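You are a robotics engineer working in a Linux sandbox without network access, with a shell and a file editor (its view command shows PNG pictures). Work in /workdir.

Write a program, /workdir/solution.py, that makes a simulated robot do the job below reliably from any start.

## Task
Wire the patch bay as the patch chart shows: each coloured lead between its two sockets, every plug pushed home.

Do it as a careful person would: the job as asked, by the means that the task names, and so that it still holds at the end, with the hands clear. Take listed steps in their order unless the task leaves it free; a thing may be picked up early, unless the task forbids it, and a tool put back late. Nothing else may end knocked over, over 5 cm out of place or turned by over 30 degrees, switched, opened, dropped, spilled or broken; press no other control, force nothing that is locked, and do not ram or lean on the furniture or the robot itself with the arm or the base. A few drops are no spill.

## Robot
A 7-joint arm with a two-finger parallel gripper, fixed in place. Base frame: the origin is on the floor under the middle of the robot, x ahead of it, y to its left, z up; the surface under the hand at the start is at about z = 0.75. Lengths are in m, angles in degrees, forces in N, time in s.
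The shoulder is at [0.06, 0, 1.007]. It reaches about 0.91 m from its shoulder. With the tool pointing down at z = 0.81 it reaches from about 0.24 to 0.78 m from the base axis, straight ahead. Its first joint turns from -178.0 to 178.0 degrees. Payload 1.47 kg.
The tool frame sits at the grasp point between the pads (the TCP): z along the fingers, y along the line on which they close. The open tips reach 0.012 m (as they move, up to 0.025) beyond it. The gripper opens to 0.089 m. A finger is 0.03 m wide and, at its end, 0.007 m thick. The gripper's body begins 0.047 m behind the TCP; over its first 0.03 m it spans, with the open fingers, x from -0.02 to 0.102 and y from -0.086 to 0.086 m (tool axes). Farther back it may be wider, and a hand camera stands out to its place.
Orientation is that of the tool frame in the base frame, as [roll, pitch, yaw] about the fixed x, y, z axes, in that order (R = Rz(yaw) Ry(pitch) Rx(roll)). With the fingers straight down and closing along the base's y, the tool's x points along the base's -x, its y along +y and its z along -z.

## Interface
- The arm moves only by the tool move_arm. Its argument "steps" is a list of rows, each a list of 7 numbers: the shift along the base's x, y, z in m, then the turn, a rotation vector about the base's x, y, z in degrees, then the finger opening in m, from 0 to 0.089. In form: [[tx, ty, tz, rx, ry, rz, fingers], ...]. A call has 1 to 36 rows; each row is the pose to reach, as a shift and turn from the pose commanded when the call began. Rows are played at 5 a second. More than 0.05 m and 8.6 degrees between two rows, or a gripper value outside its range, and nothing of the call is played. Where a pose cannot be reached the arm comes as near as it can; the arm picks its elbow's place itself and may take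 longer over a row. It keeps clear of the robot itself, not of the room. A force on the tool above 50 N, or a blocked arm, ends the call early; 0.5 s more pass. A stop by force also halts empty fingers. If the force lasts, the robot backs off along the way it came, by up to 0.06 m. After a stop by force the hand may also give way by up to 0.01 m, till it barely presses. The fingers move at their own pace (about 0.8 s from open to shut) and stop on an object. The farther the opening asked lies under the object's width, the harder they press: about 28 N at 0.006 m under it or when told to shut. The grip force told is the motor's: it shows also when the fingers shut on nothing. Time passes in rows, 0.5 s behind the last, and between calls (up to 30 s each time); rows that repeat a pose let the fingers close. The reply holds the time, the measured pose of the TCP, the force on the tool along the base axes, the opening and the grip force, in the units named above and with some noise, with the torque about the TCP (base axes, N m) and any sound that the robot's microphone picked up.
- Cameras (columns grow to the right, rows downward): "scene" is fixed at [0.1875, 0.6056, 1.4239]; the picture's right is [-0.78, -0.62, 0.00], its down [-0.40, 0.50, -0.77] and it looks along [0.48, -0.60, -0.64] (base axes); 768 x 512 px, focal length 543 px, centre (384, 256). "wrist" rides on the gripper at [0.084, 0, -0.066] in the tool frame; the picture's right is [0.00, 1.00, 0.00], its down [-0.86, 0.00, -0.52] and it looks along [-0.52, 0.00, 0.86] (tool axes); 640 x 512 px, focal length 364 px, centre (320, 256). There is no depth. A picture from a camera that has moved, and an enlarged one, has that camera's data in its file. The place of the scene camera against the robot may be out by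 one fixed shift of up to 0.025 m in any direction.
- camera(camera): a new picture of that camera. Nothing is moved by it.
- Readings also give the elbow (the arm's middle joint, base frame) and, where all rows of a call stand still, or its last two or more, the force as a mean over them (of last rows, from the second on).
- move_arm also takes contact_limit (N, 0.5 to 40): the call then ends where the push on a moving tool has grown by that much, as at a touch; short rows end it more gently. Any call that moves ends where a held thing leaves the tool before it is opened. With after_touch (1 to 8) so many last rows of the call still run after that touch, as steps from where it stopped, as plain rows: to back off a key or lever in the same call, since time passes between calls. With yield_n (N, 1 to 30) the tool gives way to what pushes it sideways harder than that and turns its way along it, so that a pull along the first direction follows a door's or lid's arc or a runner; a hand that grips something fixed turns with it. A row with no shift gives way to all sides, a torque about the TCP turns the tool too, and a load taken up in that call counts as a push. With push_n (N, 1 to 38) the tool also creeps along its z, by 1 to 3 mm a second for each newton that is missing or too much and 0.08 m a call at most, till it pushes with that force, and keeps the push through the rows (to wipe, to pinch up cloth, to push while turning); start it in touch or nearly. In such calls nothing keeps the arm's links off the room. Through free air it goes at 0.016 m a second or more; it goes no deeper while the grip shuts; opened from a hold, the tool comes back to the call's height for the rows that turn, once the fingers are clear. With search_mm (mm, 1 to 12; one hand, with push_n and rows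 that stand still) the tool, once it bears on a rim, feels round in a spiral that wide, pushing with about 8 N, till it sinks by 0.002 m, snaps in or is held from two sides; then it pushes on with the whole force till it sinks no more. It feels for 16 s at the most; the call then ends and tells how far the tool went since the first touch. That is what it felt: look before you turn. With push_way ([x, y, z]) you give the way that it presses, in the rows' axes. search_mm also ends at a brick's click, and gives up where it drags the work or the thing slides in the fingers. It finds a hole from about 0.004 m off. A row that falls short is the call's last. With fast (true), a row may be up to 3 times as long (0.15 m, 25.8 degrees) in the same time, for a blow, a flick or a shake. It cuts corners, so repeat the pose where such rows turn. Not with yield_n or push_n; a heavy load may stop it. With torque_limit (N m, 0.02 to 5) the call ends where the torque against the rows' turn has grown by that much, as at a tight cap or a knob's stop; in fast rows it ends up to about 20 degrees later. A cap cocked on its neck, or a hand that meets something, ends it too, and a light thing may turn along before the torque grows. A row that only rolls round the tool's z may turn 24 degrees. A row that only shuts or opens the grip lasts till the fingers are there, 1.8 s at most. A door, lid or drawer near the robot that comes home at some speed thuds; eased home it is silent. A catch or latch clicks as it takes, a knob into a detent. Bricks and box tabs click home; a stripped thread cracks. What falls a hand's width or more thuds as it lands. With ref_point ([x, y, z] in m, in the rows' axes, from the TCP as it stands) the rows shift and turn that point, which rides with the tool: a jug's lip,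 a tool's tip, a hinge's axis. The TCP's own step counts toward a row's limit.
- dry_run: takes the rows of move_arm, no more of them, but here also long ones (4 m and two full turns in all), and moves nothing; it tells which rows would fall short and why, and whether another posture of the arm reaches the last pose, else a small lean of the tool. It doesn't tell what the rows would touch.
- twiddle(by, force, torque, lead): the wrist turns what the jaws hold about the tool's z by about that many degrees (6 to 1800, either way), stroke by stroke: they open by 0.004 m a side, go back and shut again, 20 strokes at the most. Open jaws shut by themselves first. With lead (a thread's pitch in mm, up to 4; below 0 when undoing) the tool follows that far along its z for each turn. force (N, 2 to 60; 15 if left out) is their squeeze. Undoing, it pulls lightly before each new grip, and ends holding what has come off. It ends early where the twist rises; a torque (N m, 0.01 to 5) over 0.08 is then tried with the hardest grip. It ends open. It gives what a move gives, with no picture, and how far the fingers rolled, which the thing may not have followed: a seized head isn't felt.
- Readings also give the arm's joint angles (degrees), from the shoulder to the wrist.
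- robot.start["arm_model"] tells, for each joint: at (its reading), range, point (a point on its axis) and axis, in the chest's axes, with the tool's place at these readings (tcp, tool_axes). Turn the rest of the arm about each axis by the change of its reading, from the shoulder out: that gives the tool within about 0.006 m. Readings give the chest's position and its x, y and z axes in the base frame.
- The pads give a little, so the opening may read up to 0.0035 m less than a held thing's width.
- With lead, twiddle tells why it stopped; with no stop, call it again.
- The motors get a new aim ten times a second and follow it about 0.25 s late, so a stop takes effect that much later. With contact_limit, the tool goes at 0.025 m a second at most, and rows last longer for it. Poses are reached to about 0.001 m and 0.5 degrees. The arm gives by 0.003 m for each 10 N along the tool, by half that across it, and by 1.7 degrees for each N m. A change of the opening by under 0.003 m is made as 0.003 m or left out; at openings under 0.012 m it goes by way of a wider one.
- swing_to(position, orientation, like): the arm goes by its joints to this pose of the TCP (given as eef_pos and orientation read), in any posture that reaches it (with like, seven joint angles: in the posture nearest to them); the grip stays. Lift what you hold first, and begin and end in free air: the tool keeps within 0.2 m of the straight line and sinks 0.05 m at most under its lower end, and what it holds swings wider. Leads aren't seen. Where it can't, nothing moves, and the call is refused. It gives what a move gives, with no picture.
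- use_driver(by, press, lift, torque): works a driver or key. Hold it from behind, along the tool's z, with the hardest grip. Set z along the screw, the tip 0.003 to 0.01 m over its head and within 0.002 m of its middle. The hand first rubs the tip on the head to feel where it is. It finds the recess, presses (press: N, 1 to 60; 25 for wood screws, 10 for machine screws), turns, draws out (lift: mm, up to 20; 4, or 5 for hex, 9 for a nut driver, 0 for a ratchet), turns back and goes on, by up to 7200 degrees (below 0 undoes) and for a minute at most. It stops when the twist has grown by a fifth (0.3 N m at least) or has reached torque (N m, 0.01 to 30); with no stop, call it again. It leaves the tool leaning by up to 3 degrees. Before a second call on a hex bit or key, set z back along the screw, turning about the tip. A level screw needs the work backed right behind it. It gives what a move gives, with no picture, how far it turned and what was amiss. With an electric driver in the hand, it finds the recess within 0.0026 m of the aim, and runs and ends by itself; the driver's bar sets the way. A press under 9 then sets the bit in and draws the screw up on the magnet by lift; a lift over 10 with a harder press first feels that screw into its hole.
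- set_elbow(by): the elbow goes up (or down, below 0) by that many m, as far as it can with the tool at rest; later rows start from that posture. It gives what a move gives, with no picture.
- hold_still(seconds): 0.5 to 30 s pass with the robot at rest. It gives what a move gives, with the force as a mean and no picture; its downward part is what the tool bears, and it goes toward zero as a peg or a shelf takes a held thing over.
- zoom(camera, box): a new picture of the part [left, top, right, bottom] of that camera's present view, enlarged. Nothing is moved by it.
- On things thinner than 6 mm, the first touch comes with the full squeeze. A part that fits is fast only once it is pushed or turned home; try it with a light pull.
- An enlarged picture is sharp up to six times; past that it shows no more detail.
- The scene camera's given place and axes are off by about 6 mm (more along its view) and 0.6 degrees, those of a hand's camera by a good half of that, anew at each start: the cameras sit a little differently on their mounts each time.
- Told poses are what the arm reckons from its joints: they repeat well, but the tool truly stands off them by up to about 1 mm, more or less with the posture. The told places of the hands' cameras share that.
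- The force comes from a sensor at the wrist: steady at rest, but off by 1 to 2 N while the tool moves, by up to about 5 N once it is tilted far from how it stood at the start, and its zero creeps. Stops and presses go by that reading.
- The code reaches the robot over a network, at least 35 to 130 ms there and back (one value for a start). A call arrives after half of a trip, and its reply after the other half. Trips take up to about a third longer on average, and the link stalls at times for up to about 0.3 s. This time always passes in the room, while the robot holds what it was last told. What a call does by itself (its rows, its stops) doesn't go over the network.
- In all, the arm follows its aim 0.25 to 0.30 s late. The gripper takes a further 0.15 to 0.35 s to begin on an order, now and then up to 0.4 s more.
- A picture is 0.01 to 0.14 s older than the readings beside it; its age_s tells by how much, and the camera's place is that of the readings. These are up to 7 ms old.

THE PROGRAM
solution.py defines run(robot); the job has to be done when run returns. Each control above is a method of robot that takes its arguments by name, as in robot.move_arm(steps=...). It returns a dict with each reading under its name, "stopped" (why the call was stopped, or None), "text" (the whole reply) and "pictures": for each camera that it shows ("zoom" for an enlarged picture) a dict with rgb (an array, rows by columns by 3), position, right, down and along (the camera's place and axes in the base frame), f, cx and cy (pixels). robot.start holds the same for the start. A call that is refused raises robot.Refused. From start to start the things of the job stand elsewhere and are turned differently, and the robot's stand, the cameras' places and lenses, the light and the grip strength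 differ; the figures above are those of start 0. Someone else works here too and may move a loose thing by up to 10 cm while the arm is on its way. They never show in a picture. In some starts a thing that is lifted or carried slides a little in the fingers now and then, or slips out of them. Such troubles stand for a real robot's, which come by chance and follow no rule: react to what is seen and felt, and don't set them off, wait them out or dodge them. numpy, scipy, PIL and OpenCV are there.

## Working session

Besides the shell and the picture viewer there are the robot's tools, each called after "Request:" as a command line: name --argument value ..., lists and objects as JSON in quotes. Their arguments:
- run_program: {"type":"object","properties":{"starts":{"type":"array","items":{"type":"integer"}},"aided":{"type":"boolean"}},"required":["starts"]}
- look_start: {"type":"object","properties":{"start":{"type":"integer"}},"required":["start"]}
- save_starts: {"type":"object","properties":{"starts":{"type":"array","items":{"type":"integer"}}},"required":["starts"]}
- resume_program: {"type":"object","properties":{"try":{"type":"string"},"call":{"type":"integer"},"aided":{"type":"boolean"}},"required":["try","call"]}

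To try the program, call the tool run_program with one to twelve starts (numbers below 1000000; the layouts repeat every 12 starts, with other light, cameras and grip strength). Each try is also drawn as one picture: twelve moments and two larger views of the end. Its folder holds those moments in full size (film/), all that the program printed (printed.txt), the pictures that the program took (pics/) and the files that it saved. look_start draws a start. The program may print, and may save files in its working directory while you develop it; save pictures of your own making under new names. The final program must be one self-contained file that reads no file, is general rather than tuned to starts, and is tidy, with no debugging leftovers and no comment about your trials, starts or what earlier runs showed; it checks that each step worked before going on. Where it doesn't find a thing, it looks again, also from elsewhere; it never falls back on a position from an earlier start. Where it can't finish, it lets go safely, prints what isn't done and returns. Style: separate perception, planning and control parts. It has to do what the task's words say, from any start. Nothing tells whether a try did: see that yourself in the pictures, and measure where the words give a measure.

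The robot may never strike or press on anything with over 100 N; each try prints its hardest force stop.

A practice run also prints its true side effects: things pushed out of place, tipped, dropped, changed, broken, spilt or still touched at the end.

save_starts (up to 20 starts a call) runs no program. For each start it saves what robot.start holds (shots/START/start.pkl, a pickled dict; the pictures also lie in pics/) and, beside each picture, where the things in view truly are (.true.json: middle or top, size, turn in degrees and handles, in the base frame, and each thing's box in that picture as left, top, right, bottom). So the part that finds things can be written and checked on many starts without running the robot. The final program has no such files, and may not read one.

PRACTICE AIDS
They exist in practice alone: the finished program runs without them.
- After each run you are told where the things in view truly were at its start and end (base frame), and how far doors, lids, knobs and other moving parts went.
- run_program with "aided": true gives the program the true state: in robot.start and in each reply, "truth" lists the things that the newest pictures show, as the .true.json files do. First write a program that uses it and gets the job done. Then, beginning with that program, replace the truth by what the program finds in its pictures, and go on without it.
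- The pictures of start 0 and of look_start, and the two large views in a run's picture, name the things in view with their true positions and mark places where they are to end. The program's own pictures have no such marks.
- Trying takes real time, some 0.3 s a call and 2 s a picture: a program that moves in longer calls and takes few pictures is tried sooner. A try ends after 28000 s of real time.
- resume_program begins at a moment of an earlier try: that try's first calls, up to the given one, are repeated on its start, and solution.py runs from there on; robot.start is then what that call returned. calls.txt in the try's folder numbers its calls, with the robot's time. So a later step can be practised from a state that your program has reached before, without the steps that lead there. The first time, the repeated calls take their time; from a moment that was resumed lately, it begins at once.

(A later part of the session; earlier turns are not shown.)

```bash
cd /workdir && cat src/h_job.py
```

```text
# ---------------------------------------------------------------------------
# Control: looking round
# ---------------------------------------------------------------------------

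CALIBRATION_VIEWS = [(0.34, 0, 50), (0.28, -70, 45), (0.28, -70, 10), (0.24, 0, 20), (0.26, 130, -5), (0.28, 70, 35)]
INSPECTION_VIEWS = [(0.3, -55, 60), (0.28, -20, 58), (0.28, 20, 58), (0.3, 55, 60)]


class Scout:
    """Moves the empty hand about and keeps the picture of the room up to date."""

    def __init__(self, arm):
        self.arm = arm
        self.room = Room()
        self.patches, self.paper = [], None
        self.bay_disturbed = False

    def travel(self, goal, rest=0):
        self.arm.move(*self.room.judge().route(self.arm.pose, goal, opening=max(self.arm.opening, JUST_OPEN)), rest=rest)

    def go_home(self):
        try:
            self.travel(HOME)
        except OutOfReach:
            with suppress(OutOfReach):
                self.travel(Pose(HOME.position, *self.arm.pose.angles))
            self.arm.straighten(HOME)
        if self.arm.contorted:
            self.arm.straighten(HOME)

    def look_from(self, pose, opening=WIDE_OPEN):
        self.travel(pose, rest=2)
        self.arm.grip(opening)
        return self.arm.look()

    def sights(self, pictures, patch):
        return [Sight(picture, patch.rgb, self.paper) for picture in pictures]

    def find_bay(self):
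        """Look for the bay from high above the table, then from the side."""
        room, self.bay_disturbed = self.room, False
        for y in (0, -0.2, 0.2):
            self.arm.move(Pose(np.array([0.5, y, 1.12]), 0.0, 35.0), rest=2)
            self.arm.grip(WIDE_OPEN)
            picture = self.arm.look()
            bay = follow_bay(picture, room.bay, room.free)
            if bay and picture.contains(picture.project(bay.to_base(1.3 * SOCKETS))).all():
                room.bay = bay
                return
        room.bay = room.bay or needed(locate_bay(self.arm.look_at_scene(), room.free), "the bay is nowhere to be seen")

    def study_bay(self):
        """Find the bay, and calibrate the hand camera on its sockets."""
        self.arm.move(HOME)
        self.arm.straighten(HOME)
        self.find_bay()
        pictures = [self.look_from(viewing(self.room.bay.origin, *view)) for view in CALIBRATION_VIEWS]
        result = calibrate(pictures, locate_bay(pictures[0], self.room.free) or self.room.bay)
        self.arm.mount, self.room.bay = needed(result, "the pictures of the bay do not agree")

    def study_chart(self):
        for side, distance in [(0, 0.48), (0.15, 0.52), (-0.15, 0.52), (0, 0.42)]:
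            picture = self.look_from(viewing(np.array([0.86, self.room.bay.origin[1] + side, 0.85]), distance, 60 * side, 70, 10))
            chart = locate_chart(picture)
            result = chart and read_chart(picture, chart)
            if result:
                self.patches, self.paper = result
                self.room.chart, self.room.loose = chart, {patch: [] for patch in self.patches}
                return
        raise Setback("the chart cannot be read")

    def loose_plugs(self, patch, pictures):
        standing = [Plug(self.room.bay.sockets[socket], -UP) for socket in patch.sockets if socket in self.room.filled]
        eye = pictures[0].origin
        return [plug for plug in find_plugs(self.sights(pictures, patch))
                if self.room.distances(plug.at(np.array([-0.03, 0, 0.028]))).min() > -0.003
                and all(norm(np.cross(other.middle - eye, unit(plug.middle - eye))) > 0.015 for other in standing)]

    def look_over(self, spot):
        """Look down on a spot and note the loose plugs round it; gives those that show, by patch."""
        room, seen = self.room, {}
        if self.arm.contorted or self.bay_disturbed:
            self.go_home()
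        if self.bay_disturbed:
            self.find_bay()
        picture = self.look_from(plan_overview(room, spot, self.arm.pose))
        bay = follow_bay(picture, room.bay, room.free)
        if bay and norm(bay.sockets - room.bay.sockets).max() > 0.01:
            self.find_bay()
        for patch in self.patches:
            count = len(room.empty(patch))
            seen[patch] = self.loose_plugs(patch, [picture])[:count] if count else []
            unseen = [plug for plug in room.loose[patch] if all(norm(plug.middle - new.middle) > 0.025 for new in seen[patch])]
            unseen.sort(key=lambda plug: -norm(plug.middle - spot))
            room.loose[patch] = (seen[patch] + unseen)[:count]
        return seen

    def find(self, patch):
        """The lead's loose plugs, freshly seen: first where they should be, then all over the table."""
        hints, count = [plug.middle for plug in self.room.loose[patch]], len(self.room.empty(patch))
        centre = np.mean(hints or SWEEP, 0)
        found = []
        for spot in [centre] + hints[:2 * (len(hints) > 1)] + sorted(SWEEP, key=lambda spot: norm(spot - centre)):
            seen = self.look_over(spot)[patch]
            found = seen + [plug for plug in found if all(norm((plug.middle - new.middle)[:2]) > 0.025 for new in seen)]
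            if len(found) >= count:
                break
        self.room.loose[patch] = found[:count]
        return found[:count]

    def inspect(self):
        """Check from several sides which sockets have their plugs; tells whether anything was not as noted."""
        room = self.room
        self.go_home()
        self.find_bay()
        pictures = [self.look_from(viewing(room.bay.origin, *view, 8)) for view in INSPECTION_VIEWS]
        bare = [socket for picture in pictures for socket in sight_sockets(picture, room.bay, 0.004)[0]]
        before = set(room.filled), set(room.home)
        for patch in self.patches:
            sights = self.sights(pictures, patch)
            for socket in patch.sockets:
                height = standing_height(sights, room.bay.sockets[socket])
                if height is None and bare.count(socket) > 1:
                    room.note_unplugged(socket)
                elif height is not None and socket not in bare and (height > 0.007 or socket not in room.filled):
                    room.note_standing(socket, patch, height)
        return before != (set(room.filled), set(room.home))


# ---------------------------------------------------------------------------
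# Control: handling leads and plugs
# ---------------------------------------------------------------------------

HELD_PLUG_BOX = [160, 190, 480, 446]
ENTER_FORCE, PUSH_HOME_FORCE, MOST_PULL = 11.0, 23.0, 22.0


class Hand:
    """Picks plugs up, lays leads out and plugs them in. `held` is the plug in the fingers, in the tool frame."""

    def __init__(self, scout):
        self.scout, self.arm, self.room = scout, scout.arm, scout.room
        self.patch, self.held, self.came_from = None, None, None
        self.snagged, self.freed = set(), set()
        self.sweeps = itertools.cycle((20, 90, 160, 55, -20, 125))

    def close_in(self, patch, plug, plan):
        """Bring the fingers just short of the grasp that `plan` gives, following the plug if it shifts; gives plug and grasp."""
        arm, scout = self.arm, self.scout
        poses = plan_close_looks(self.room, needed(plan(plug), "no room to grasp the plug"))
        arm.grip(ROUND_PLUG)
        pictures = [scout.look_from(pose, ROUND_PLUG) for pose in poses]
        for _ in range(4):
            nearest = cheapest([(norm(seen.middle - plug.middle), seen) for seen in scout.loose_plugs(patch, pictures)], 0.06)
            self.room.note_moved(patch, plug, needed(nearest, "the plug is not where it was"))
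            plug, grasp = nearest, needed(plan(nearest), "no room to grasp the plug")
            pictures = [scout.look_from(grasp.backed(0.035), ROUND_PLUG)]
            if still_there(*scout.sights(pictures, patch), plug):
                return plug, grasp
        raise Setback("the plug keeps shifting")

    def shut_on(self, plug, grasp):
        arm = self.arm
        arm.move_until_touch(grasp, 0.007)
        arm.grip(0)
        if not arm.holds_barrel:
            raise Setback("the fingers missed the barrel")
        held = plug.inside(arm.measured)
        self.held = Plug(held.front * [1, 0, 1], unit(held.way * [1, 0, 1]))

    def pick_up(self, patch, plug, plan):
        plug, grasp = self.close_in(patch, plug, plan)
        self.shut_on(plug, grasp)
        self.room.note_moved(patch, plug, None)
        self.patch, self.came_from = patch, plug

    def regrip(self):
        """Change to the inserting grasp while the plug rests on the table; the loosened fingers keep it from springing away."""
        arm, plug = self.arm, self.held.outside(self.arm.measured)
        for _ in range(4):
            grasp = needed(plan_inserting_grasp(self.room, plug), "no room to change the grasp")
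            arm.grip(LOOSE)
            arm.move(*plan_leaning_back(self.room, arm.pose, grasp), step=0.003, contact_limit=7)
            self.shut_on(plug, grasp)
            plug = self.check_hold(doubt=5)
            if fit_to_insert(self.held):
                return
        raise Setback("the plug does not come to lie right in the fingers")

    def let_go(self, opening):
        self.held = None
        self.arm.grip(opening)
        self.arm.move(self.arm.pose.backed(0.06), step=0.01, contact_limit=8)

    def leave(self):
        self.room.note_moved(self.patch, None, self.held.outside(self.arm.pose))
        self.let_go(ROUND_PLUG)

    def put_down(self):
        """Rest the held plug in front of the bay if its other end is plugged in, else back where it was."""
        anchors = [socket for socket in self.patch.sockets if socket in self.room.filled]
        places = tethered_places(self.room.bay, anchors[0]) if anchors else [self.came_from]
        way, end = plan_putting_down(self.room, self.arm.pose, self.held, places)
        self.arm.move(*way, step=0.02, contact_limit=7)
        self.arm.move_until_touch(end, 0.015)

    def hoist(self, other_end):
        try:
            self.arm.move(*plan_hoisting(self.room, self.arm.pose, self.held, other_end), step=0.02, contact_limit=5)
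        except Setback:
            if self.arm.holding:
                self.snagged.add(self.patch)
            raise

    def draw_out(self, entry):
        """Free a cord from under the bay by pulling it upwards."""
        arm, held = self.arm, self.held
        with suppress(OutOfReach):
            arm.move(*plan_drawing_out(arm.pose, held, entry), step=0.01, rest=2)
        slack = 0
        while slack < 2 or arm.pose.to_base(held.tail)[2] < TABLE_Z + HANG_HEIGHT:
            arm.move(pulled_on(arm.pose, held, arm.force), step=0.005, rest=2)
            slack = slack + 1 if arm.force[2] > -3.5 else 0
            if norm(arm.force) > MOST_PULL or norm(arm.pose.to_base(held.tail) - entry) > CORD_LENGTH + 0.25:
                raise Setback("the cord is stuck under the bay")

    def lay(self, plan_place, side):
        place = plan_place(self.room, self.patch, side)
        way, end = plan_laying(self.room, self.arm.pose, self.held, place, side)
        self.room.loose[self.patch], self.came_from = [partner(place, side)], place
        self.arm.move(*way[:-1], step=0.016)
        self.arm.move(way[-1], step=0.02, contact_limit=5)
        self.arm.move_until_touch(end, 0.015)
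        self.leave()

    def is_trapped(self, patch):
        """Whether the lead's cord seems to run under the bay."""
        margin = 0.03 if patch in self.snagged else -0.01
        return patch not in self.freed and any(cord_entry(self.room.bay, plug, margin) is not None for plug in self.room.loose[patch])

    def move_lead(self, patch, plug, plan_place):
        """Lift a lead by this plug and lay it where `plan_place` says."""
        room, trapped = self.room, self.is_trapped(patch)
        self.pick_up(patch, plug, lambda seen: plan_lifting_grasp(room, seen, best_pitch=30 if trapped else 10))
        entry, others = cord_entry(room.bay, self.came_from, 0.06), room.loose[patch]
        if trapped and entry is not None:
            self.scout.bay_disturbed = True
            self.draw_out(entry)
        else:
            self.hoist((others or [plug])[0].middle)
        self.freed.add(patch)
        self.lay(plan_place, inner_side(self.came_from, others))

    def check_hold(self, in_socket=False, doubt=1):
        """Measure anew how the plug sits in the fingers; gives it in the base frame. In a socket it may be partly hidden."""
        held = measure_held(self.arm.look(HELD_PLUG_BOX), self.arm.measured, self.held, 2 if in_socket else 3, doubt)
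        if held is None and not in_socket:
            raise Setback("the plug does not show between the fingers")
        self.held = held or self.held
        return self.held.outside(self.arm.measured)

    def take_aim(self, socket):
        """Bring the tip just over the socket, going by pictures that show both; gives the place of the hole."""
        arm = self.arm
        for _ in range(3):
            bay = needed(refine_bay(arm.look(), self.room.bay), "the sockets are not where they were")
            plug, hole = self.check_hold(), bay.sockets[socket]
            settled = angle_between(plug.way, -UP) < 5 and norm((plug.tip - hole)[:2]) < 0.006
            if angle_between(self.held.way, UP) > 60:
                raise Setback("the plug has turned in the fingers")
            arm.move(aimed(self.held, hole + (0.003 if settled else 0.01) * UP, arm.pose.yaw), step=0.004, rest=3, contact_limit=8)
            if settled:
                break
        return hole

    def clear_hole(self, hole):
        """Drag any cord away from the hole with the plug's tip, each time in another direction."""
        arm, way = self.arm, heading(self.room.bay.yaw + next(self.sweeps))
        over = aimed(self.held, hole + 0.0012 * UP, arm.pose.yaw)
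        start, end = over.shifted(-0.014 * way), plan_sweep(self.room, over, self.held, way)
        with suppress(Setback):
            arm.move(start.shifted(0.01 * UP), start, end, step=0.005, contact_limit=5)
        arm.move(arm.pose.shifted(0.03 * UP), over.shifted(0.03 * UP), over.shifted(0.01 * UP), step=0.005, rest=2, contact_limit=8)

    def enter(self, socket, obstructed=False):
        """Feel the held plug into the socket, far enough for it to stand by itself."""
        arm = self.arm
        for attempt in range(3):
            hole = self.take_aim(socket)
            if attempt or obstructed:
                self.clear_hole(hole)
                hole = self.take_aim(socket)
            above, zero = arm.pose, arm.force[2]
            arm.push_down(ENTER_FORCE + zero, 3, search_mm=4 + attempt)
            if 0.006 < above.position[2] - arm.pose.position[2] < 0.018:
                arm.push_down(ENTER_FORCE + zero, 8, yield_n=1)
                arm.push_down(1 + zero, 5, yield_n=1)
            plug = self.check_hold(in_socket=True)
            if plug.tip[2] < hole[2] - 0.008 and norm((plug.tip - hole)[:2]) < 0.008:
                self.room.note_standing(socket, self.patch, plug.front[2] - hole[2])
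                return hole
            arm.move(arm.pose.raised_to(above.position[2] + 0.005), above.shifted(0.01 * UP), step=0.004, rest=2, contact_limit=15)
        raise Setback("the plug does not enter the socket")

    def grasp_standing(self, socket, hole, lift=0.0):
        """Shut the fingers on the plug in the socket, or above its barrel; gives the force reading at rest."""
        arm, height = self.arm, self.room.standing[socket]
        self.patch, self.held = self.room.filled[socket], None
        arm.grip(JUST_OPEN)
        arm.move_until_touch(plan_pressing_grasp(self.room, hole, height + lift, arm.pose.yaw), 0.008, limit=7)
        arm.move(arm.pose, rest=2)
        zero = arm.force[2]
        arm.grip(0)
        if not arm.holding:
            self.room.note_unplugged(socket)
            raise Setback("the plug has fallen out of the socket")
        self.held = Plug(hole + height * UP, -UP).inside(arm.measured)
        return zero

    def press_home(self, socket, hole):
        """Push the standing plug in: by its barrel and, if the fingers slide on that, by its shoulder."""
        arm = self.arm
        for lift, force in [(0, PUSH_HOME_FORCE), (0.03, PUSH_HOME_FORCE + 7)]:
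            zero = self.grasp_standing(socket, hole, lift)
            snapped = arm.push_down(force + zero, 14, yield_n=1) or arm.push_down(force + zero + 5, 8, yield_n=1)
            arm.push_down(1 + zero, 8, yield_n=1)
            height = self.check_hold(in_socket=True).front[2] - hole[2]
            if height < (0.002 if snapped else 0.001):
                del self.room.standing[socket]
                break
            self.room.standing[socket] = height
            if height < 0.007:
                break
        self.let_go(JUST_OPEN)

    def insert(self, socket):
        arm, room = self.arm, self.room
        arm.move(*plan_carry(room, socket, arm.pose, self.held), step=0.02, rest=1, contact_limit=7)
        hole = self.enter(socket)
        room.loose[self.patch] = tethered_places(room.bay, socket)[:len(room.empty(self.patch))]
        self.press_home(socket, hole)

    def insert_first(self, patch, plug):
        self.arm.straighten(plan_poising(plug))
        self.pick_up(patch, plug, lambda seen: plan_inserting_grasp(self.room, seen))
        self.insert(patch.sockets[0])

    def insert_second(self, patch, plug):
        """A plug that can only be taken the wrong way round is merely laid better."""
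        self.arm.straighten(plan_poising(plug))
        self.pick_up(patch, plug, lambda seen: plan_lifting_grasp(self.room, seen, tethered=True, best_pitch=-20))
        self.put_down()
        if self.held.way[0] < 0:
            return self.leave()
        self.regrip()
        return self.insert(patch.sockets[1])

    def approach(self, socket):
        """Bring the empty hand near the plug in a socket."""
        arm, room = self.arm, self.room
        grasp = plan_pressing_grasp(room, room.bay.sockets[socket], room.standing.setdefault(socket, 0.0), room.bay.yaw + 90)
        if norm(arm.pose.position - grasp.position) > 0.08:
            self.scout.go_home()
            arm.grip(JUST_OPEN)
            self.scout.travel(grasp.backed(0.08))

    def press_again(self, socket):
        self.approach(socket)
        self.press_home(socket, self.room.bay.sockets[socket])

    def unplug(self, socket):
        arm, room = self.arm, self.room
        self.approach(socket)
        self.grasp_standing(socket, room.bay.sockets[socket])
        arm.move(arm.pose.shifted((0.04 - room.standing[socket]) * UP), step=0.002, rest=2, contact_limit=MOST_PULL)
        room.note_unplugged(socket)
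        self.came_from = plan_lane(room, self.patch, LEFT)

    def reseat(self, socket):
        """Take out a plug that would not go home, clear its socket and put it in again."""
        self.unplug(socket)
        self.press_home(socket, self.enter(socket, obstructed=True))

    def recover(self):
        """Get the hand empty and clear after a setback."""
        arm = self.arm
        self.scout.bay_disturbed = True
        in_socket = self.patch and any(socket in self.room.standing for socket in self.patch.sockets)
        with suppress(Setback):
            if arm.holding and self.held and not in_socket:
                self.put_down()
        if self.held and not in_socket:
            self.room.note_moved(self.patch, None, lying(*arm.pose.to_base(self.held.middle)[:2], arm.pose.yaw))
        with suppress(Setback):
            self.let_go(max(arm.opening, JUST_OPEN))
        with suppress(Setback):
            arm.move(arm.pose.raised_to(1.06), contact_limit=8)
        with suppress(Setback):
            self.scout.go_home()


# ---------------------------------------------------------------------------
# Control: the job
# ---------------------------------------------------------------------------

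class Job:
    def __init__(self, robot):
        self.scout = Scout(Arm(robot))
        self.hand, self.room = Hand(self.scout), self.scout.room
        self.parkings = []

    def attempt(self, step, *arguments):
        try:
            step(*arguments)
            return True
        except Setback as setback:
            print(f"Setback: {setback}.")
            self.hand.recover()
            return False

    def move_lead(self, patch, plugs, plan_place, tries):
        plugs = easiest_first(self.room, plugs)
        if not plugs:
            raise Setback("no plug of the lead can be reached")
        self.hand.move_lead(patch, plugs[tries % len(plugs)], plan_place)

    def hinders(self, other, patch):
        """Whether another lead has to be moved before this one is wired."""
        if other is patch or len(self.room.empty(other)) < 2 or self.parkings.count(other) >= 4:
            return False
        return self.hand.is_trapped(other) or any(in_the_way(self.room.bay, patch.sockets[0], plug) for plug in self.room.loose[other])

    def park(self, other, patch):
        plugs = self.scout.find(other)
        if self.hinders(other, patch):
            self.parkings.append(other)
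            self.move_lead(other, plugs, plan_parking, self.parkings.count(other) - 1)

    def advance(self, patch, tries):
        """Take the next step with a lead; `tries` counts the steps since a plug last went home or came out."""
        room, hand, (first, second) = self.room, self.hand, patch.sockets
        for socket in patch.sockets:
            if socket in room.standing:
                return hand.press_again(socket) if room.standing[socket] > 0.007 and tries % 3 < 2 else hand.reseat(socket)
        plugs, empty = self.scout.find(patch), room.empty(patch)
        for other in 2 * self.scout.patches:
            if self.hinders(other, patch):
                self.attempt(self.park, other, patch)
                plugs = self.scout.find(patch)
        if len(plugs) < len(empty) and self.scout.inspect():
            return None
        if len(empty) == 2:
            plug = ready_plug(room, first, plugs, strictly=tries < 2) if tries % 5 < 4 else None
            return hand.insert_first(patch, plug) if plug else self.move_lead(patch, plugs, plan_lane, tries)
        if empty == [second] and plugs and tries < 5 and plan_lifting_grasp(room, plugs[0], tethered=True):
            return hand.insert_second(patch, plugs[0])
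        hand.unplug(first if empty == [second] else second)
        hand.hoist(room.bay.sockets[empty[0]])
        return hand.lay(plan_lane, LEFT if empty == [second] else RIGHT)

    def wire(self, patch):
        tries = 0
        for _ in range(14):
            before = self.room.home
            if before.issuperset(patch.sockets):
                return
            self.attempt(self.advance, patch, tries)
            tries = tries + 1 if self.room.home == before else 0

    def survey(self):
        for spot in SWEEP:
            self.scout.look_over(spot)

    def unfinished(self):
        return [patch for patch in work_order(self.scout.patches) if not self.room.home.issuperset(patch.sockets)]

    def work(self):
        for step in (self.scout.study_bay, self.scout.study_chart, self.survey):
            if not any(self.attempt(step) for _ in range(3)):
                print("Not done: no lead has been wired.")
                return
        for _ in range(3):
            for patch in self.unfinished():
                self.wire(patch)
            self.attempt(self.scout.inspect)
            if not self.unfinished():
                break
        self.attempt(self.scout.travel, HOME)
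        print("\n".join(f"Not done: {patch.name}." for patch in self.unfinished()) or "All leads are wired.")


def run(robot):
    Job(robot).work()
```

```bash
cd /workdir && cat src/a_geometry.py src/d_plugs.py
```

```text
"""Wires a patch bay as its chart shows."""
import itertools
from contextlib import suppress
from dataclasses import dataclass, field
from functools import cache, cached_property

import cv2
import numpy as np
from scipy import ndimage
from scipy.optimize import least_squares
from scipy.spatial import cKDTree
from scipy.spatial.transform import Rotation

# ---------------------------------------------------------------------------
# Geometry
# ---------------------------------------------------------------------------

UP = np.array([0.0, 0.0, 1.0])
TABLE_Z = 0.75


def unit(v):
    v = np.asarray(v, float)
    return v / (np.linalg.norm(v, axis=-1, keepdims=True) + 1e-12)


def norm(v):
    return np.linalg.norm(v, axis=-1)


def turn(axis, degrees):
    return Rotation.from_rotvec(np.asarray(axis, float) * degrees, degrees=True).as_matrix()


def heading(degrees):
    return np.array([np.cos(np.radians(degrees)), np.sin(np.radians(degrees)), 0.0])


def azimuth(v):
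    return float(np.degrees(np.arctan2(v[1], v[0])))


def wrap(degrees):
    return (degrees + 180.0) % 360.0 - 180.0


def angle_between(a, b):
    return float(np.degrees(np.arccos(np.clip(unit(a) @ unit(b), -1, 1))))


def cheapest(options, limit=np.inf):
    """The choice of the (cost, choice) pair that costs least; None if all cost more than the limit."""
    cost, choice = min(options, key=lambda option: option[0], default=(np.inf, None))
    return choice if cost <= limit else None


@dataclass
class Frame:
    origin: np.ndarray
    axes: np.ndarray

    @property
    def yaw(self):
        return azimuth(self.axes[:, 0])

    def to_base(self, local):
        return self.origin + np.asarray(local) @ self.axes.T

    def to_local(self, points):
        return (points - self.origin) @ self.axes


class Picture:
    """A picture with its pinhole camera; `mount` corrects the camera's told place and axes."""

    def __init__(self, data, mount=None):
        self.rgb = np.ascontiguousarray(data["rgb"], np.uint8)
        self.f = data["f"]
        self.centre = np.array([data["cx"], data["cy"]]) - 0.5
        self.told_origin = np.array(data["position"], float)
        axes = np.column_stack([data["right"], data["down"], data["along"]])
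        self.told_axes = Rotation.from_matrix(axes).as_matrix()
        self.remount(np.zeros(6) if mount is None else mount)

    def remount(self, mount):
        self.origin = self.told_origin + self.told_axes @ mount[:3]
        self.axes = self.told_axes @ Rotation.from_rotvec(mount[3:]).as_matrix()

    def depth(self, points):
        return (points - self.origin) @ self.axes[:, 2]

    def project(self, points):
        local = (points - self.origin) @ self.axes
        return self.centre + self.f * local[..., :2] / np.maximum(local[..., 2:], 1e-4)

    def rays(self, pixels):
        flat = (np.asarray(pixels, float) - self.centre) / self.f
        return flat @ self.axes[:, :2].T + self.axes[:, 2]

    def on_level(self, pixels, z):
        rays = self.rays(pixels)
        return self.origin + rays * ((z - self.origin[2]) / np.minimum(rays[..., 2:], -1e-3))

    def contains(self, pixels, margin=0):
        size = np.array(self.rgb.shape[1::-1]) - 1
        return np.all((pixels >= margin) & (pixels <= size - margin), axis=-1)

    def sample(self, points, image=None):
        """Values of the picture (or of a map laid over it) where the points appear."""
        return sample(self.rgb if image is None else image, self.project(points))


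def sample(image, pixels):
    """Bilinear look-up of an image at an array of pixel positions."""
    flat = np.clip(pixels, -1e4, 1e4).astype(np.float32).reshape(-1, 2)
    count = len(flat)
    grid = np.pad(flat, ((0, -count % 256), (0, 0))).reshape(-1, 256, 2)
    values = cv2.remap(image, grid, None, cv2.INTER_LINEAR, borderMode=cv2.BORDER_REPLICATE)
    return values.reshape((-1,) + image.shape[2:])[:count].reshape(pixels.shape[:-1] + image.shape[2:])


@dataclass
class Pose:
    """A pose of the tool. Yaw is the azimuth of its camera side, counted on through full turns;
    at zero pitch the fingers point down, and with more pitch they point towards the camera side."""
    position: np.ndarray
    yaw: float
    pitch: float = 0.0
    roll: float = 0.0

    @property
    def angles(self):
        return np.array([self.yaw, self.pitch, self.roll], float)

    @cached_property
    def axes(self):
        return Rotation.from_euler("ZYX", [self.yaw, -self.pitch, self.roll + 180], degrees=True).as_matrix()

    @staticmethod
    def placing(local, point, *angles):
        """The pose with these angles that brings a point of the tool frame to a point of the room."""
        return Pose(point - Pose(point, *angles).axes @ local, *angles)

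    @staticmethod
    def read(reading, near_yaw):
        roll, pitch, yaw = reading["orientation"]
        return Pose(np.array(reading["eef_pos"]), near_yaw + wrap(yaw - near_yaw), -pitch, wrap(roll - 180))

    def to_base(self, local):
        return self.position + np.asarray(local) @ self.axes.T

    def to_local(self, points):
        return (points - self.position) @ self.axes

    def shifted(self, shift):
        return Pose(self.position + shift, *self.angles)

    def backed(self, distance):
        return self.shifted(-distance * self.axes[:, 2])

    def raised_to(self, z):
        return self.shifted(max(z - self.position[2], 0) * UP)

    def towards(self, other, share):
        angles = self.angles + share * (other.angles - self.angles)
        return Pose(self.position + share * (other.position - self.position), *angles)


def densify(poses, step, degrees=8.0):
    """The way through the poses, without the first, in steps of limited length and turn."""
    way = []
    for start, end in zip(poses, poses[1:]):
        change = np.abs(end.angles - start.angles)
        spin = np.hypot(change[0] + change[2], change[1])
        count = int(max(norm(end.position - start.position) / step, spin / degrees)) + 1
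        way += [start.towards(end, (k + 1) / count) for k in range(count)]
    return way


# ---------------------------------------------------------------------------
# Perception: the plugs
# ---------------------------------------------------------------------------

SHAFT_LENGTH, BARREL_LENGTH, SLEEVE_LENGTH = 0.030, 0.034, 0.012
BARREL_RADIUS, RING_GAP = 0.007, 0.005
CROSS_MARKS = np.array([[-BARREL_LENGTH, 0.007], [0, 0.0062], [0.0202, 0.003]])
LYING_Z = TABLE_Z + BARREL_RADIUS
CLEARLY_SEEN = 0.6


@dataclass
class Plug:
    """A plug: where its shaft leaves the barrel, which way its tip points, and how well each picture bears it out."""
    front: np.ndarray
    way: np.ndarray
    support: np.ndarray = None

    def at(self, along):
        return self.front + np.multiply.outer(along, self.way)

    @property
    def tip(self):
        return self.at(SHAFT_LENGTH)

    @property
    def middle(self):
        return self.at(-BARREL_LENGTH / 2)

    @property
    def tail(self):
        return self.at(-BARREL_LENGTH - SLEEVE_LENGTH)

    @property
    def droop(self):
        return angle_between(self.way, UP) - 90

    def inside(self, frame):
        return Plug(frame.to_local(self.front), self.way @ frame.axes, self.support)

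    def outside(self, frame):
        return Plug(frame.to_base(self.front), frame.axes @ self.way, self.support)


def ramp(values, zero, one):
    return np.clip((values - zero) / (one - zero), 0, 1)


def chroma(rgb):
    """Colour without brightness, as (warm against cold, green against magenta)."""
    return np.log(np.asarray(rgb, np.float32) + 4) @ np.float32([[1, -0.58], [0, 1.16], [-1, -0.58]])


def tint_map(picture, rgb, paper):
    """How much each pixel has the given colour, from 0 to 1."""
    smooth = cv2.GaussianBlur(picture.rgb.astype(np.float32), (0, 0), 0.7)
    light = smooth.max(2) / np.percentile(smooth[::8, ::8].max(2), 90)
    wanted = chroma(rgb) - chroma(paper)
    if norm(wanted) < 0.3:
        warm, green = np.moveaxis(chroma(smooth) - chroma(rgb), -1, 0)
        warm -= np.clip(np.percentile(warm[light > 0.6], 60), 0.1, 0.2)
        tint = ramp(warm, -0.045, -0.115) * ramp(warm, -0.4, -0.28) * ramp(abs(green), 0.12, 0.05) * ramp(light, 0.3, 0.5)
    else:
        seen = chroma(smooth) - chroma(paper)
        along = seen @ unit(wanted)
        tint = ramp(along / norm(wanted), 0.27, 0.5) * ramp(along / (norm(seen) + 1e-6), 0.86, 0.95) * ramp(light, 0.1, 0.2)
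    return tint.astype(np.float32)


class Sight:
    """One picture, prepared for finding the plugs of one colour.

    Probes are laid out round a plug in millimetres as (along its axis, across it, bulge of a rim, along its image)."""

    OUTLINE = np.array([[s, 7 * side, 0, 0, 0, side, 0, 0] for s in (-3, -9, -16, -23, -29) for side in (-1, 1)]
                       + [[0, 5.2 * side, 4.7, 0, 0, 0, 0, 1] for side in (-1, 1)] * 2
                       + [[-33.5, 4.8 * side, -3.5, 0, 0, 0, 0, -1] for side in (-1, 1)] * 2).reshape(-1, 2, 4)
    CORE = np.array([[s, w, 0, 0] for s in (-7, -14, -21, -27) for w in (-2.5, 2.5)])
    SLEEVE = np.array([[s, w, -2, 0] for s in (-39, -43) for w in (-1.8, 1.8)])
    RINGS = np.array([[s, w, 0, 0] for s in (15.8, 18.3, 20.8, 23.3, 25.8) for w in (-1.8, 0, 1.8)])

    def __init__(self, picture, rgb, paper):
        self.picture = picture
        self.tint = tint_map(picture, rgb, paper)
        self.light = np.log(picture.rgb.max(2).astype(np.float32) + 8)

    def pixels(self, fronts, ways, probes):
        """Where the probes appear for each of many poses."""
        view = unit(fronts - self.picture.origin)
        across = unit(np.cross(ways, view))
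        along = np.cross(view, across)
        slant = np.abs((ways * view).sum(-1, keepdims=True))
        return self.picture.project(fronts[:, None] + probes @ np.stack([ways, across, slant * along, along], 1) / 1000)

    def match(self, fronts, ways, margins=(0.7, 1.5, 2.6)):
        """How well plugs in these poses explain the picture, from about 0 to 1."""
        def probe(image, probes):
            return sample(image, self.pixels(fronts, ways, probes))

        edge, outward = self.OUTLINE[:, 0], self.OUTLINE[:, 1]
        inner, outer = (probe(self.tint, np.vstack([edge + side * m * outward for m in margins])) for side in (-1, 1))
        core = probe(self.tint, self.CORE).mean(1)
        sleeve = ramp(probe(self.light, self.CORE).mean(1, keepdims=True) - probe(self.light, self.SLEEVE), 0.2, 0.9).mean(1)
        shaft = probe(self.light, self.RINGS).reshape(-1, 5, 3).mean(2)
        rings = ramp(np.minimum(shaft[:, :3:2], shaft[:, 2::2]) - shaft[:, 1::2], 0, 0.3).mean(1)
        in_view = self.picture.contains(self.picture.project(fronts - 0.017 * ways), 5)
        side_on = ramp(np.abs((unit(fronts - self.picture.origin) * ways).sum(1)), 1.2, 0.75)
        return (inner - outer).mean(1) * (0.5 + 0.5 * core) * (0.6 + 0.4 * sleeve + 0.15 * rings) * in_view * side_on

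    def seeds(self):
        """Pixels in the middle of coloured areas about as wide as a barrel."""
        depth = cv2.distanceTransform(np.uint8(cv2.blur(self.tint, (3, 3)) > 0.5), cv2.DIST_L2, 5)
        rows, columns = np.nonzero((depth >= 2.5) & (depth > ndimage.maximum_filter(depth, 7) - 0.3))
        pixels, widths = np.c_[columns, rows], depth[rows, columns]
        places = self.picture.on_level(pixels, LYING_Z)
        sizes = widths * self.picture.depth(places) / self.picture.f / BARREL_RADIUS
        chosen = []
        for k in sorted(np.flatnonzero((sizes > 0.6) & (sizes < 2.5) & (places[:, 0] > 0.15)), key=lambda k: -widths[k]):
            if not chosen or norm(pixels[chosen] - pixels[k]).min() > 2 * widths[k]:
                chosen.append(k)
        return pixels[chosen]

    def first_guess(self, pixel):
        """The best of a coarse set of poses whose barrel covers the pixel."""
        levels = [self.picture.on_level(pixel, LYING_Z + height) for height in (0, 0.055)]
        ways = [turn(UP, yaw) @ turn([0, 1, 0], droop)[:, 0] for droop in (0, 35, 65) for yaw in range(0, 360, 15)]
        ways = np.repeat(ways, 5, 0)
        fronts = np.vstack([level + ways * np.resize(np.linspace(0.007, 0.027, 5), (len(ways), 1)) for level in levels])
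        ways = np.vstack([ways] * len(levels))
        scores = self.match(fronts, ways, margins=(2.6,)) + plausibility(fronts, ways)
        return Plug(fronts[scores.argmax()], ways[scores.argmax()], scores.max(keepdims=True))


def plausibility(fronts, ways):
    """A plug does not sink into the table, and most often it lies flat on it."""
    sag = BARREL_RADIUS * np.hypot(ways[:, 0], ways[:, 1])
    ends = [SHAFT_LENGTH * ways[:, 2] - 0.3 * sag, -sag, -BARREL_LENGTH * ways[:, 2] - sag]
    gap = fronts[:, 2] + np.min(ends, 0) - TABLE_Z
    return 60 * np.minimum(gap + 0.001, 0) - 0.07 * ramp(gap, 0.001, 0.006) - 0.5 * gap - 0.04 * ramp(abs(ways[:, 2]), 0, 0.15)


def polish(sights, plug, shift=0.002, swing=0.12):
    """Improve a plug's pose by a shrinking random search."""
    random = np.random.default_rng(0)
    mean, spread = np.r_[plug.middle, plug.way], np.diag(np.repeat([shift, swing], 3) ** 2)
    for _ in range(12):
        trials = np.vstack([mean, random.multivariate_normal(mean, spread, 120)])
        ways = trials[:, 3:] = unit(trials[:, 3:])
        fronts = trials[:, :3] + ways * BARREL_LENGTH / 2
        support = np.array([sight.match(fronts, ways) for sight in sights])
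        best = np.argsort(-np.maximum(support, 0.25).sum(0) - plausibility(fronts, ways))[:15]
        steps = trials[best] - mean
        mean, spread = trials[best].mean(0), 0.3 * spread + 0.7 * steps.T @ steps / len(best)
    return Plug(fronts[best[0]], ways[best[0]], support[:, best[0]])


def settle_depth(sights, seen_by, plug):
    """Of the poses that look alike from one camera, the one that suits all pictures best."""
    view = unit(plug.middle - seen_by.picture.origin)
    flat = unit(plug.way - (plug.way @ view) * view)
    heights, slants = (grid.reshape(-1, 1) for grid in np.meshgrid(np.arange(0, 0.13, 0.004), np.arange(-1.2, 1.21, 0.15)))
    ways = np.cos(slants) * flat + np.sin(slants) * view
    fronts = plug.middle + view * (LYING_Z + heights - plug.middle[2]) / view[2] + ways * BARREL_LENGTH / 2
    best = (sum(sight.match(fronts, ways) for sight in sights) + plausibility(fronts, ways)).argmax()
    return Plug(fronts[best], ways[best])


def flattened(picture, plug):
    """The pose flat on the table that looks most alike in the picture."""
    middle, front = picture.on_level(picture.project(np.array([plug.middle, plug.front])), LYING_Z)
    return Plug(middle + unit(front - middle) * BARREL_LENGTH / 2, unit(front - middle))


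def distinct(plugs, sights):
    """Best first, without those that merely explain a better one's pixels over again."""
    kept = []
    for plug in sorted(plugs, key=lambda plug: -plug.support.sum()):
        eye = sights[plug.support.argmax()].picture.origin
        if all(norm(np.cross(other.middle - eye, unit(plug.middle - eye))) > 0.012 for other in kept):
            kept.append(plug)
    return kept


def best_fit(sights, starts):
    fits = [polish(sights, start) for start in starts]
    return max(fits, key=lambda fit: fit.support.sum() + plausibility(fit.front[None], fit.way[None])[0])


def find_plugs(sights):
    """The plugs of one colour that show clearly (in two pictures, if there are several), best first."""
    found = []
    for sight in sights:
        for guess in distinct([sight.first_guess(pixel) for pixel in sight.seeds()], [sight])[:6]:
            plug = best_fit([sight], [guess, Plug(guess.at(-BARREL_LENGTH), -guess.way)]) if guess.support[0] > 0.3 else guess
            if plug.support[0] > 0.45:
                found.append(best_fit(sights, [settle_depth(sights, sight, plug), flattened(sight.picture, plug)]))
    return [plug for plug in distinct(found, sights) if np.sort(plug.support)[-2:].mean() > CLEARLY_SEEN]


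def still_there(sight, plug):
    fit = polish([sight], plug, 0.001, 0.03)
    return fit.support[0] > 0.4 and norm(np.cross(fit.middle - plug.middle, unit(plug.middle - sight.picture.origin))) < 0.003


def strongest(places, response, count=6):
    """The highest peaks of a response, as (place, height)."""
    peaks = 1 + np.flatnonzero((response[1:-1] >= response[:-2]) & (response[1:-1] > response[2:]))
    peaks = peaks[np.argsort(-response[peaks])[:count]]
    return [(places[k] + (places[1] - places[0]) * peak_offset(*response[k - 1:k + 2]), response[k]) for k in peaks]


def cross_marks(picture, plug, reach):
    """Where along the image of a plug's expected axis its rear rim, its front rim and its pair of rings may be."""
    across = unit(np.cross(plug.way, plug.middle - picture.origin))
    along, beside = np.arange(-0.056, 0.042, 0.0002), np.arange(-0.006, 0.0061, 0.0003)
    strip = picture.sample(plug.at(along)[:, None] + beside[:, None] * across, picture.rgb.astype(np.float32)) + 8
    left, middle, right = (strip[:, np.abs(beside - at) < half].mean(1) for at, half in [(-0.0048, 0.0007), (0, 0.002), (0.0048, 0.0007)])

    def change(line, steps):
        return (ndimage.shift(line, (-steps, 0), order=0, mode="nearest") - line) / ndimage.gaussian_filter1d(line, 20, axis=0)

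    rear = (change(middle, 2) - change(middle, -2)).max(1)
    front = np.sort([norm(change(line, 2) - change(line, -2)) for line in (left, middle, right)], 0)[:2].mean(0)
    dark = np.minimum(change(middle, 7), change(middle, -7)).mean(1)
    rings = sum(np.interp(along + side * RING_GAP / 2, along, np.maximum(dark, 0) ** 0.5) for side in (-1, 1)) ** 2 / 4
    return [strongest(along, ndimage.gaussian_filter1d(response, 1.5) * (np.abs(along - mark) < reach))
            for response, mark in zip((rear, front, rings), CROSS_MARKS[:, 0])]


def measure_plug(picture, expected, leeway, marks=3):
    """A plug seen side on, about where expected; None if it does not show.

    `leeway` tells how far it may have slid along itself, come nearer, and swung towards the camera (radians)."""
    candidates = cross_marks(picture, expected, 0.02 if marks == 3 else 0.013)
    eye = picture.origin - expected.front
    nearer = unit(eye - (eye @ expected.way) * expected.way)
    eye = complex(eye @ expected.way, eye @ nearer)
    pivot, points = -BARREL_LENGTH / 2, CROSS_MARKS[:marks] @ [1, 1j]
    if eye.real > 0:
        points[1] = -0.005j  # Seen from ahead, the barrel's outline is the far side of its rim.

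    def moved(point, x):
        return (point - pivot) * np.exp(1j * x[2]) + pivot + complex(*x[:2])

    def misfit(x, places):
        rays = moved(points, x) - eye
        return np.r_[(eye.real - eye.imag * rays.real / rays.imag - places) / 0.00025, np.arcsinh(x / leeway)]

    options = []
    for choice in itertools.product(*candidates[:marks]):
        places, heights = np.transpose(choice)
        if heights.min() > 0.06 and np.allclose(np.diff(places), np.diff(CROSS_MARKS[:marks, 0]), rtol=0.3):
            fit = least_squares(misfit, np.zeros(3), x_scale=leeway, args=(places,))
            options.append((0.25 * fit.cost - np.log(np.minimum(heights, 0.8)).sum(), fit.x))
    x = cheapest(options, 2.2 * marks)
    if x is None:
        return None
    front = moved(0, x)
    return Plug(expected.at(front.real) + front.imag * nearer, np.cos(x[2]) * expected.way + np.sin(x[2]) * nearer)


def measure_held(picture, pose, expected, marks=3, doubt=1):
    """The plug between the fingers in the tool frame, or None; it can only have shifted in the plane of the pads."""
    plug = measure_plug(picture, expected.outside(pose), doubt * np.array([0.003, 0.0015, 0.02]), marks)
    return plug and plug.inside(pose)


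def standing_height(sights, hole):
    """How far above the bay the barrel of a plug standing in the hole is; None if no such plug shows."""
    heights = np.arange(0, 0.026, 0.001)
    ways = unit(np.array(list(itertools.product(*[(-0.12, -0.06, 0, 0.06, 0.12)] * 2, [-1.0]))))
    scores = np.array([[sight.match(hole - height * ways, ways).max() for height in heights] for sight in sights])
    scores = np.sort(scores, 0)[-2:].mean(0) + 0.1 * (heights == 0)
    return heights[scores.argmax()] if scores.max() > 0.5 else None
```

```bash
cd /workdir && cat src/e_room.py src/g_arm.py
```

```text
# ---------------------------------------------------------------------------
# Planning: room for the hand
# ---------------------------------------------------------------------------

SHOULDER = np.array([0.06, 0.0, 1.007])
CAMERA, CAMERA_TILT = np.array([0.084, 0.0, -0.066]), 31.2
WIDE_OPEN, ROUND_PLUG, JUST_OPEN, LOOSE = 0.089, 0.026, 0.021, 0.019
BAY_HALF = np.array([0.075, 0.159])
CORD_LENGTH = 0.33
HOME = Pose(np.array([0.44, 0.0, 1.08]), 0.0, 20.0)


@cache
def hand_points(opening):
    """Points all over the hand. Each part runs between two rectangles (x from, x to, y from, y to, z), in mm."""
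    h = 500 * opening
    parts = [(5, (-16, 16, h, h + 7, 25), (-16, 16, h, h + 7, -17)),
             (6, (-9, 9, h + 13, h + 13, 14), (-9, 9, h + 13, h + 13, -17)),
             (9, (-15, 15, h, h + 18, -18), (-14, 14, h, min(h + 53, 86), -46)),
             (16, (-22, 22, 0, 52, -47), (-38, 38, 0, 50, -155)),
             (25, (-40, 40, 0, 53, -170), (-40, 40, 0, 40, -190)),
             (40, (-55, 55, 0, 55, -220), (-65, 65, 0, 65, -290)),
             (12, (-56, -32, 0, 20, -83), (-56, -32, 0, 20, -122)),
             (9, (95, 102, 0, 13, -68), (77, 108, 0, 13, -82)),
             (9, (77, 108, 0, 13, -82), (90, 115, 0, 13, -100)),
             (9, (80, 88, 0, 6, -90), (32, 40, 0, 6, -130))]
    points = []
    for spacing, first, last in parts:
        def spaced(low, high):
            return np.linspace(low, high, int(np.ceil(np.max(np.abs(np.subtract(high, low))) / spacing)) + 1)

        for x0, x1, y0, y1, z in spaced(first, last):
            points += itertools.product(spaced(x0, x1), spaced(y0, y1), [z])
    return np.vstack([points, np.multiply(points, [1, -1, 1])]) / 1000


def box_distance(local, low, high):
    beyond = np.maximum(np.subtract(low, local), np.subtract(local, high))
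    return norm(np.maximum(beyond, 0)) + np.minimum(beyond.max(-1), 0)


def overreach(pose):
    """By how much the pose lies outside the arm's comfortable range."""
    offset = pose.to_local(SHOULDER) + [0, 0, 0.247]
    wrist = np.hypot(np.hypot(*offset[:2]) - 0.076, offset[2])
    return max(wrist - 0.635, 0.19 - wrist, 0.0)


def within_reach(pose):
    """The pose, drawn in towards the robot if need be."""
    poses = [pose.shifted(-back * heading(azimuth(pose.position))) for back in np.arange(0, 0.15, 0.01)]
    return cheapest([(overreach(option), option) for option in poses])


@dataclass
class Room:
    """What is known about the table: the bay, the chart, each lead's loose plugs, the lead in each socket,
    and how high those plugs stand that are in a socket but not home."""
    bay: Bay = None
    chart: Frame = None
    loose: dict = field(default_factory=dict)
    filled: dict = field(default_factory=dict)
    standing: dict = field(default_factory=dict)

    @property
    def home(self):
        return set(self.filled) - set(self.standing)

    @property
    def free(self):
        return [socket for socket in range(len(SOCKETS)) if socket not in self.filled]

    def empty(self, patch):
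        return [socket for socket in patch.sockets if socket not in self.filled]

    def note_moved(self, patch, old, new):
        self.loose[patch] = [plug for plug in self.loose[patch] + [new] if plug is not old and plug is not None]

    def note_standing(self, socket, patch, height):
        self.filled[socket], self.standing[socket] = patch, height

    def note_unplugged(self, socket):
        self.filled.pop(socket, None)
        self.standing.pop(socket, None)

    def floor(self, point):
        """The height of what a thing at this point lies on."""
        local = self.bay.to_local(point)
        return self.bay.origin[2] if np.all(np.abs(local[:2]) < BAY_HALF + 0.015) and local[2] > 0 else TABLE_Z

    def distances(self, points, top=0.0):
        """From each point to the chart or to the bay, taken as reaching up to `top` over its face."""
        boxes = [(self.bay, [*-BAY_HALF, -0.2], [*BAY_HALF, top]), (self.chart, [-0.008, -0.225, 0], [0.2, 0.225, 0.315])]
        return np.min([np.ones(len(points))] + [box_distance(frame.to_local(points), *box) for frame, *box in boxes if frame], 0)

    def cords(self, apart_from):
        """Points about where the cords of inserted plugs rise and arch."""
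        points, share = [], np.linspace(0, 1, 25)[:, None]
        for patch in dict.fromkeys(self.filled.values()):
            plugs = [Plug(self.bay.sockets[socket], -UP) for socket in patch.sockets if socket in self.filled] + self.loose[patch]
            start, end = plugs[0].tail, plugs[:2][-1].tail
            rise = 0.44 * np.sqrt(max(CORD_LENGTH ** 2 - 1.2 * norm(end - start) ** 2, 0))
            if all(norm(plug.middle - apart_from) > 0.013 for plug in plugs):
                points += list(start + (end - start) * np.sin(share * np.pi / 2) ** 2 + rise * np.sin(share * np.pi) * UP)
        return points

    def judge(self, apart_from=SHOULDER):
        """A judge of poses in the room as it is now, leaving out the plug at the given point.

        The stiff stub of cord over an inserted plug counts as part of the plug."""
        plugs = [(plug, 0.042) for plugs in self.loose.values() for plug in plugs]
        plugs += [(Plug(self.bay.sockets[socket], -UP), 0.078) for socket in self.filled]
        points = [point for plug, length in plugs if norm(plug.middle - apart_from) > 0.013 for point in plug.at(np.arange(-length, 0.027, 0.006))]
        on_bay = self.bay and 0 < apart_from[2] - self.bay.origin[2] < 0.015
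        return Judge(self, points, self.cords(apart_from), -0.005 if on_bay else 0.0)


class Judge:
    """Rates poses of the hand: 0 is free, about 1 grazes something, more collides."""

    def __init__(self, room, plug_points, cord_points, bay_top):
        self.room, self.bay_top = room, bay_top
        self.plugs, self.cords = (cKDTree(np.reshape(points, (-1, 3))) for points in (plug_points, cord_points))

    def cost(self, pose, opening=ROUND_PLUG, margin=0.01, held=None):
        local = hand_points(opening)
        points = pose.to_base(local if held is None else np.vstack([local, held.at(np.linspace(-0.03, 0.034, 9))]))
        plug_gap = self.plugs.query(points, distance_upper_bound=0.05)[0].min() - BARREL_RADIUS
        cord_gap = self.cords.query(points, distance_upper_bound=0.05)[0].min()
        gaps = np.array([self.room.distances(points, self.bay_top).min(), plug_gap])
        sunk = max(TABLE_Z - 0.001 - points[:, 2].min(), 0)
        return (np.maximum(1 - gaps / margin, 0) ** 2).sum() + 0.4 * ramp(cord_gap, 0.03, 0) + 300 * (sunk + overreach(pose))

    def way_cost(self, poses, **options):
        return max(self.cost(pose, **options) for pose in densify(poses, 0.025, 12))

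    def route(self, start, goal, **options):
        """Waypoints through free air from one pose to another."""
        def inward(pose):
            return pose.shifted([min(0.42 - pose.position[0], 0), 0, 0])

        ways = [[goal], [start.raised_to(goal.position[2]), goal.raised_to(start.position[2]), goal]]
        for z in (0.88, 0.96, 1.03, 1.1):
            first, last = start.raised_to(z), goal.raised_to(z)
            ways += [[first, last, goal], [inward(first), inward(last), goal], [first, inward(first), inward(last), last, goal]]
        unavoidable = max(self.cost(pose, margin=0.025, **options) for pose in (start, goal))
        costs = []
        for way in ways:
            costs.append(self.way_cost([start, *way], margin=0.025, **options))
            if costs[-1] <= unavoidable + 0.1:
                return way
        return ways[int(np.argmin(costs))]


# ---------------------------------------------------------------------------
# Control: the arm
# ---------------------------------------------------------------------------

MOST_ROWS = 36


class Setback(Exception):
    """A step did not work out; the job recovers and tries again."""


class OutOfReach(Setback):
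    """The arm fell short of a pose."""


def needed(thing, complaint):
    """The thing, which must not be None."""
    if thing is None:
        raise Setback(complaint)
    return thing


class Arm:
    """Turns poses into rows, and keeps track of the pose last commanded."""

    def __init__(self, robot):
        self.robot, self.reading = robot, robot.start
        self.pose = Pose.read(self.reading, azimuth(self.reading["eef_pos"]) - self.reading["joint angles"][6])
        self.opening = WIDE_OPEN
        self.mount = np.zeros(6)

    @property
    def measured(self):
        return Pose.read(self.reading, self.pose.yaw)

    @property
    def force(self):
        return np.array(self.reading.get("mean force") or self.reading["contact_force"])

    @property
    def holding(self):
        return self.opening == 0 and self.reading["grip_width"] > 0.0025

    @property
    def holds_barrel(self):
        return self.opening == 0 and 0.0115 < self.reading["grip_width"] < 0.0162

    def rows(self, way):
        turns = [Rotation.from_matrix(pose.axes @ self.pose.axes.T).as_rotvec(degrees=True) for pose in way]
        return [np.r_[pose.position - self.pose.position, spin, self.opening].tolist() for pose, spin in zip(way, turns)]

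    def play(self, way, **options):
        """One call; gives what cut it short, if anything did."""
        try:
            self.reading = self.robot.move_arm(steps=self.rows(way), **options)
        except self.robot.Refused as refusal:
            raise Setback(f"a move was refused ({refusal})") from refusal
        trouble, fell_short = self.reading["stopped"], "out of reach" in self.reading["text"]
        self.pose = self.measured if trouble or fell_short or "push_n" in options or "yield_n" in options else way[-1]
        if fell_short:
            raise OutOfReach("a pose is out of reach")
        return trouble

    def move(self, *poses, step=0.04, rest=0, **options):
        way = densify([self.pose, *poses], step)
        way += way[-1:] * rest
        was_holding = self.holding
        while way:
            rows = way[:MOST_ROWS]
            trouble = self.play(rows, **options)
            if was_holding and not self.holding:
                raise Setback("the plug slipped out of the fingers")
            if trouble and "left the tool" not in trouble:
                raise Setback(trouble.split(";")[0])
            gaps = [norm(pose.position - self.pose.position) + 0.1 * np.abs(pose.axes - self.pose.axes).max() for pose in rows]
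            way = way[np.argmin(gaps) + 1:] or way[-1:] if trouble else way[MOST_ROWS:]

    def move_until_touch(self, goal, tolerance, limit=5):
        """Go slowly to a pose; a touch may end the move within the tolerance."""
        try:
            self.move(goal, step=0.0025, contact_limit=limit)
        except Setback:
            if norm(self.pose.position - goal.position) > tolerance:
                raise

    def grip(self, opening):
        if opening != self.opening:
            self.opening = opening
            self.play([self.pose] * 3)

    def push_down(self, force, rows, **options):
        """Push with a force; tells whether something snapped in."""
        self.play([self.pose] * rows, push_n=float(np.clip(force, 1, 38)), push_way=[0, 0, -1], **options)
        return any(line.startswith("heard") and "snap" in line for line in self.reading["text"].splitlines())

    def look(self, box=None):
        reply = self.robot.zoom(camera="wrist", box=box) if box else self.robot.camera(camera="wrist")
        return Picture(reply["pictures"]["zoom" if box else "wrist"], self.mount)

    def look_at_scene(self):
        return Picture(self.robot.camera(camera="scene")["pictures"]["scene"])

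    @property
    def contorted(self):
        joints = self.reading["joint angles"]
        return abs(joints[2]) > 45 or abs(joints[4]) > 100

    def swing(self, goal):
        """Go by the joints into the upright posture; tells whether that was possible."""
        bearing = azimuth(goal.position - SHOULDER)
        like = [bearing, -10, 0, 115, 0, 80, float(np.clip(bearing - goal.yaw, -170, 170))]
        try:
            self.reading = self.robot.swing_to(position=goal.position.tolist(), like=like,
                                               orientation=wrap(np.array([goal.roll + 180, -goal.pitch, goal.yaw])).tolist())
        except self.robot.Refused:
            return False
        self.pose = Pose.read(self.reading, goal.yaw)
        return True

    def straighten(self, goal):
        """Go to a pose with the elbow up and the wrist the right way round. The hand swings out, so this needs free air."""
        for way in ([goal], [HOME], [HOME.shifted(0.1 * UP), goal]):
            if self.swing(goal):
                return
            with suppress(self.robot.Refused):
                self.reading = self.robot.set_elbow(by=0.2)
            with suppress(OutOfReach):
                self.move(*way)
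```

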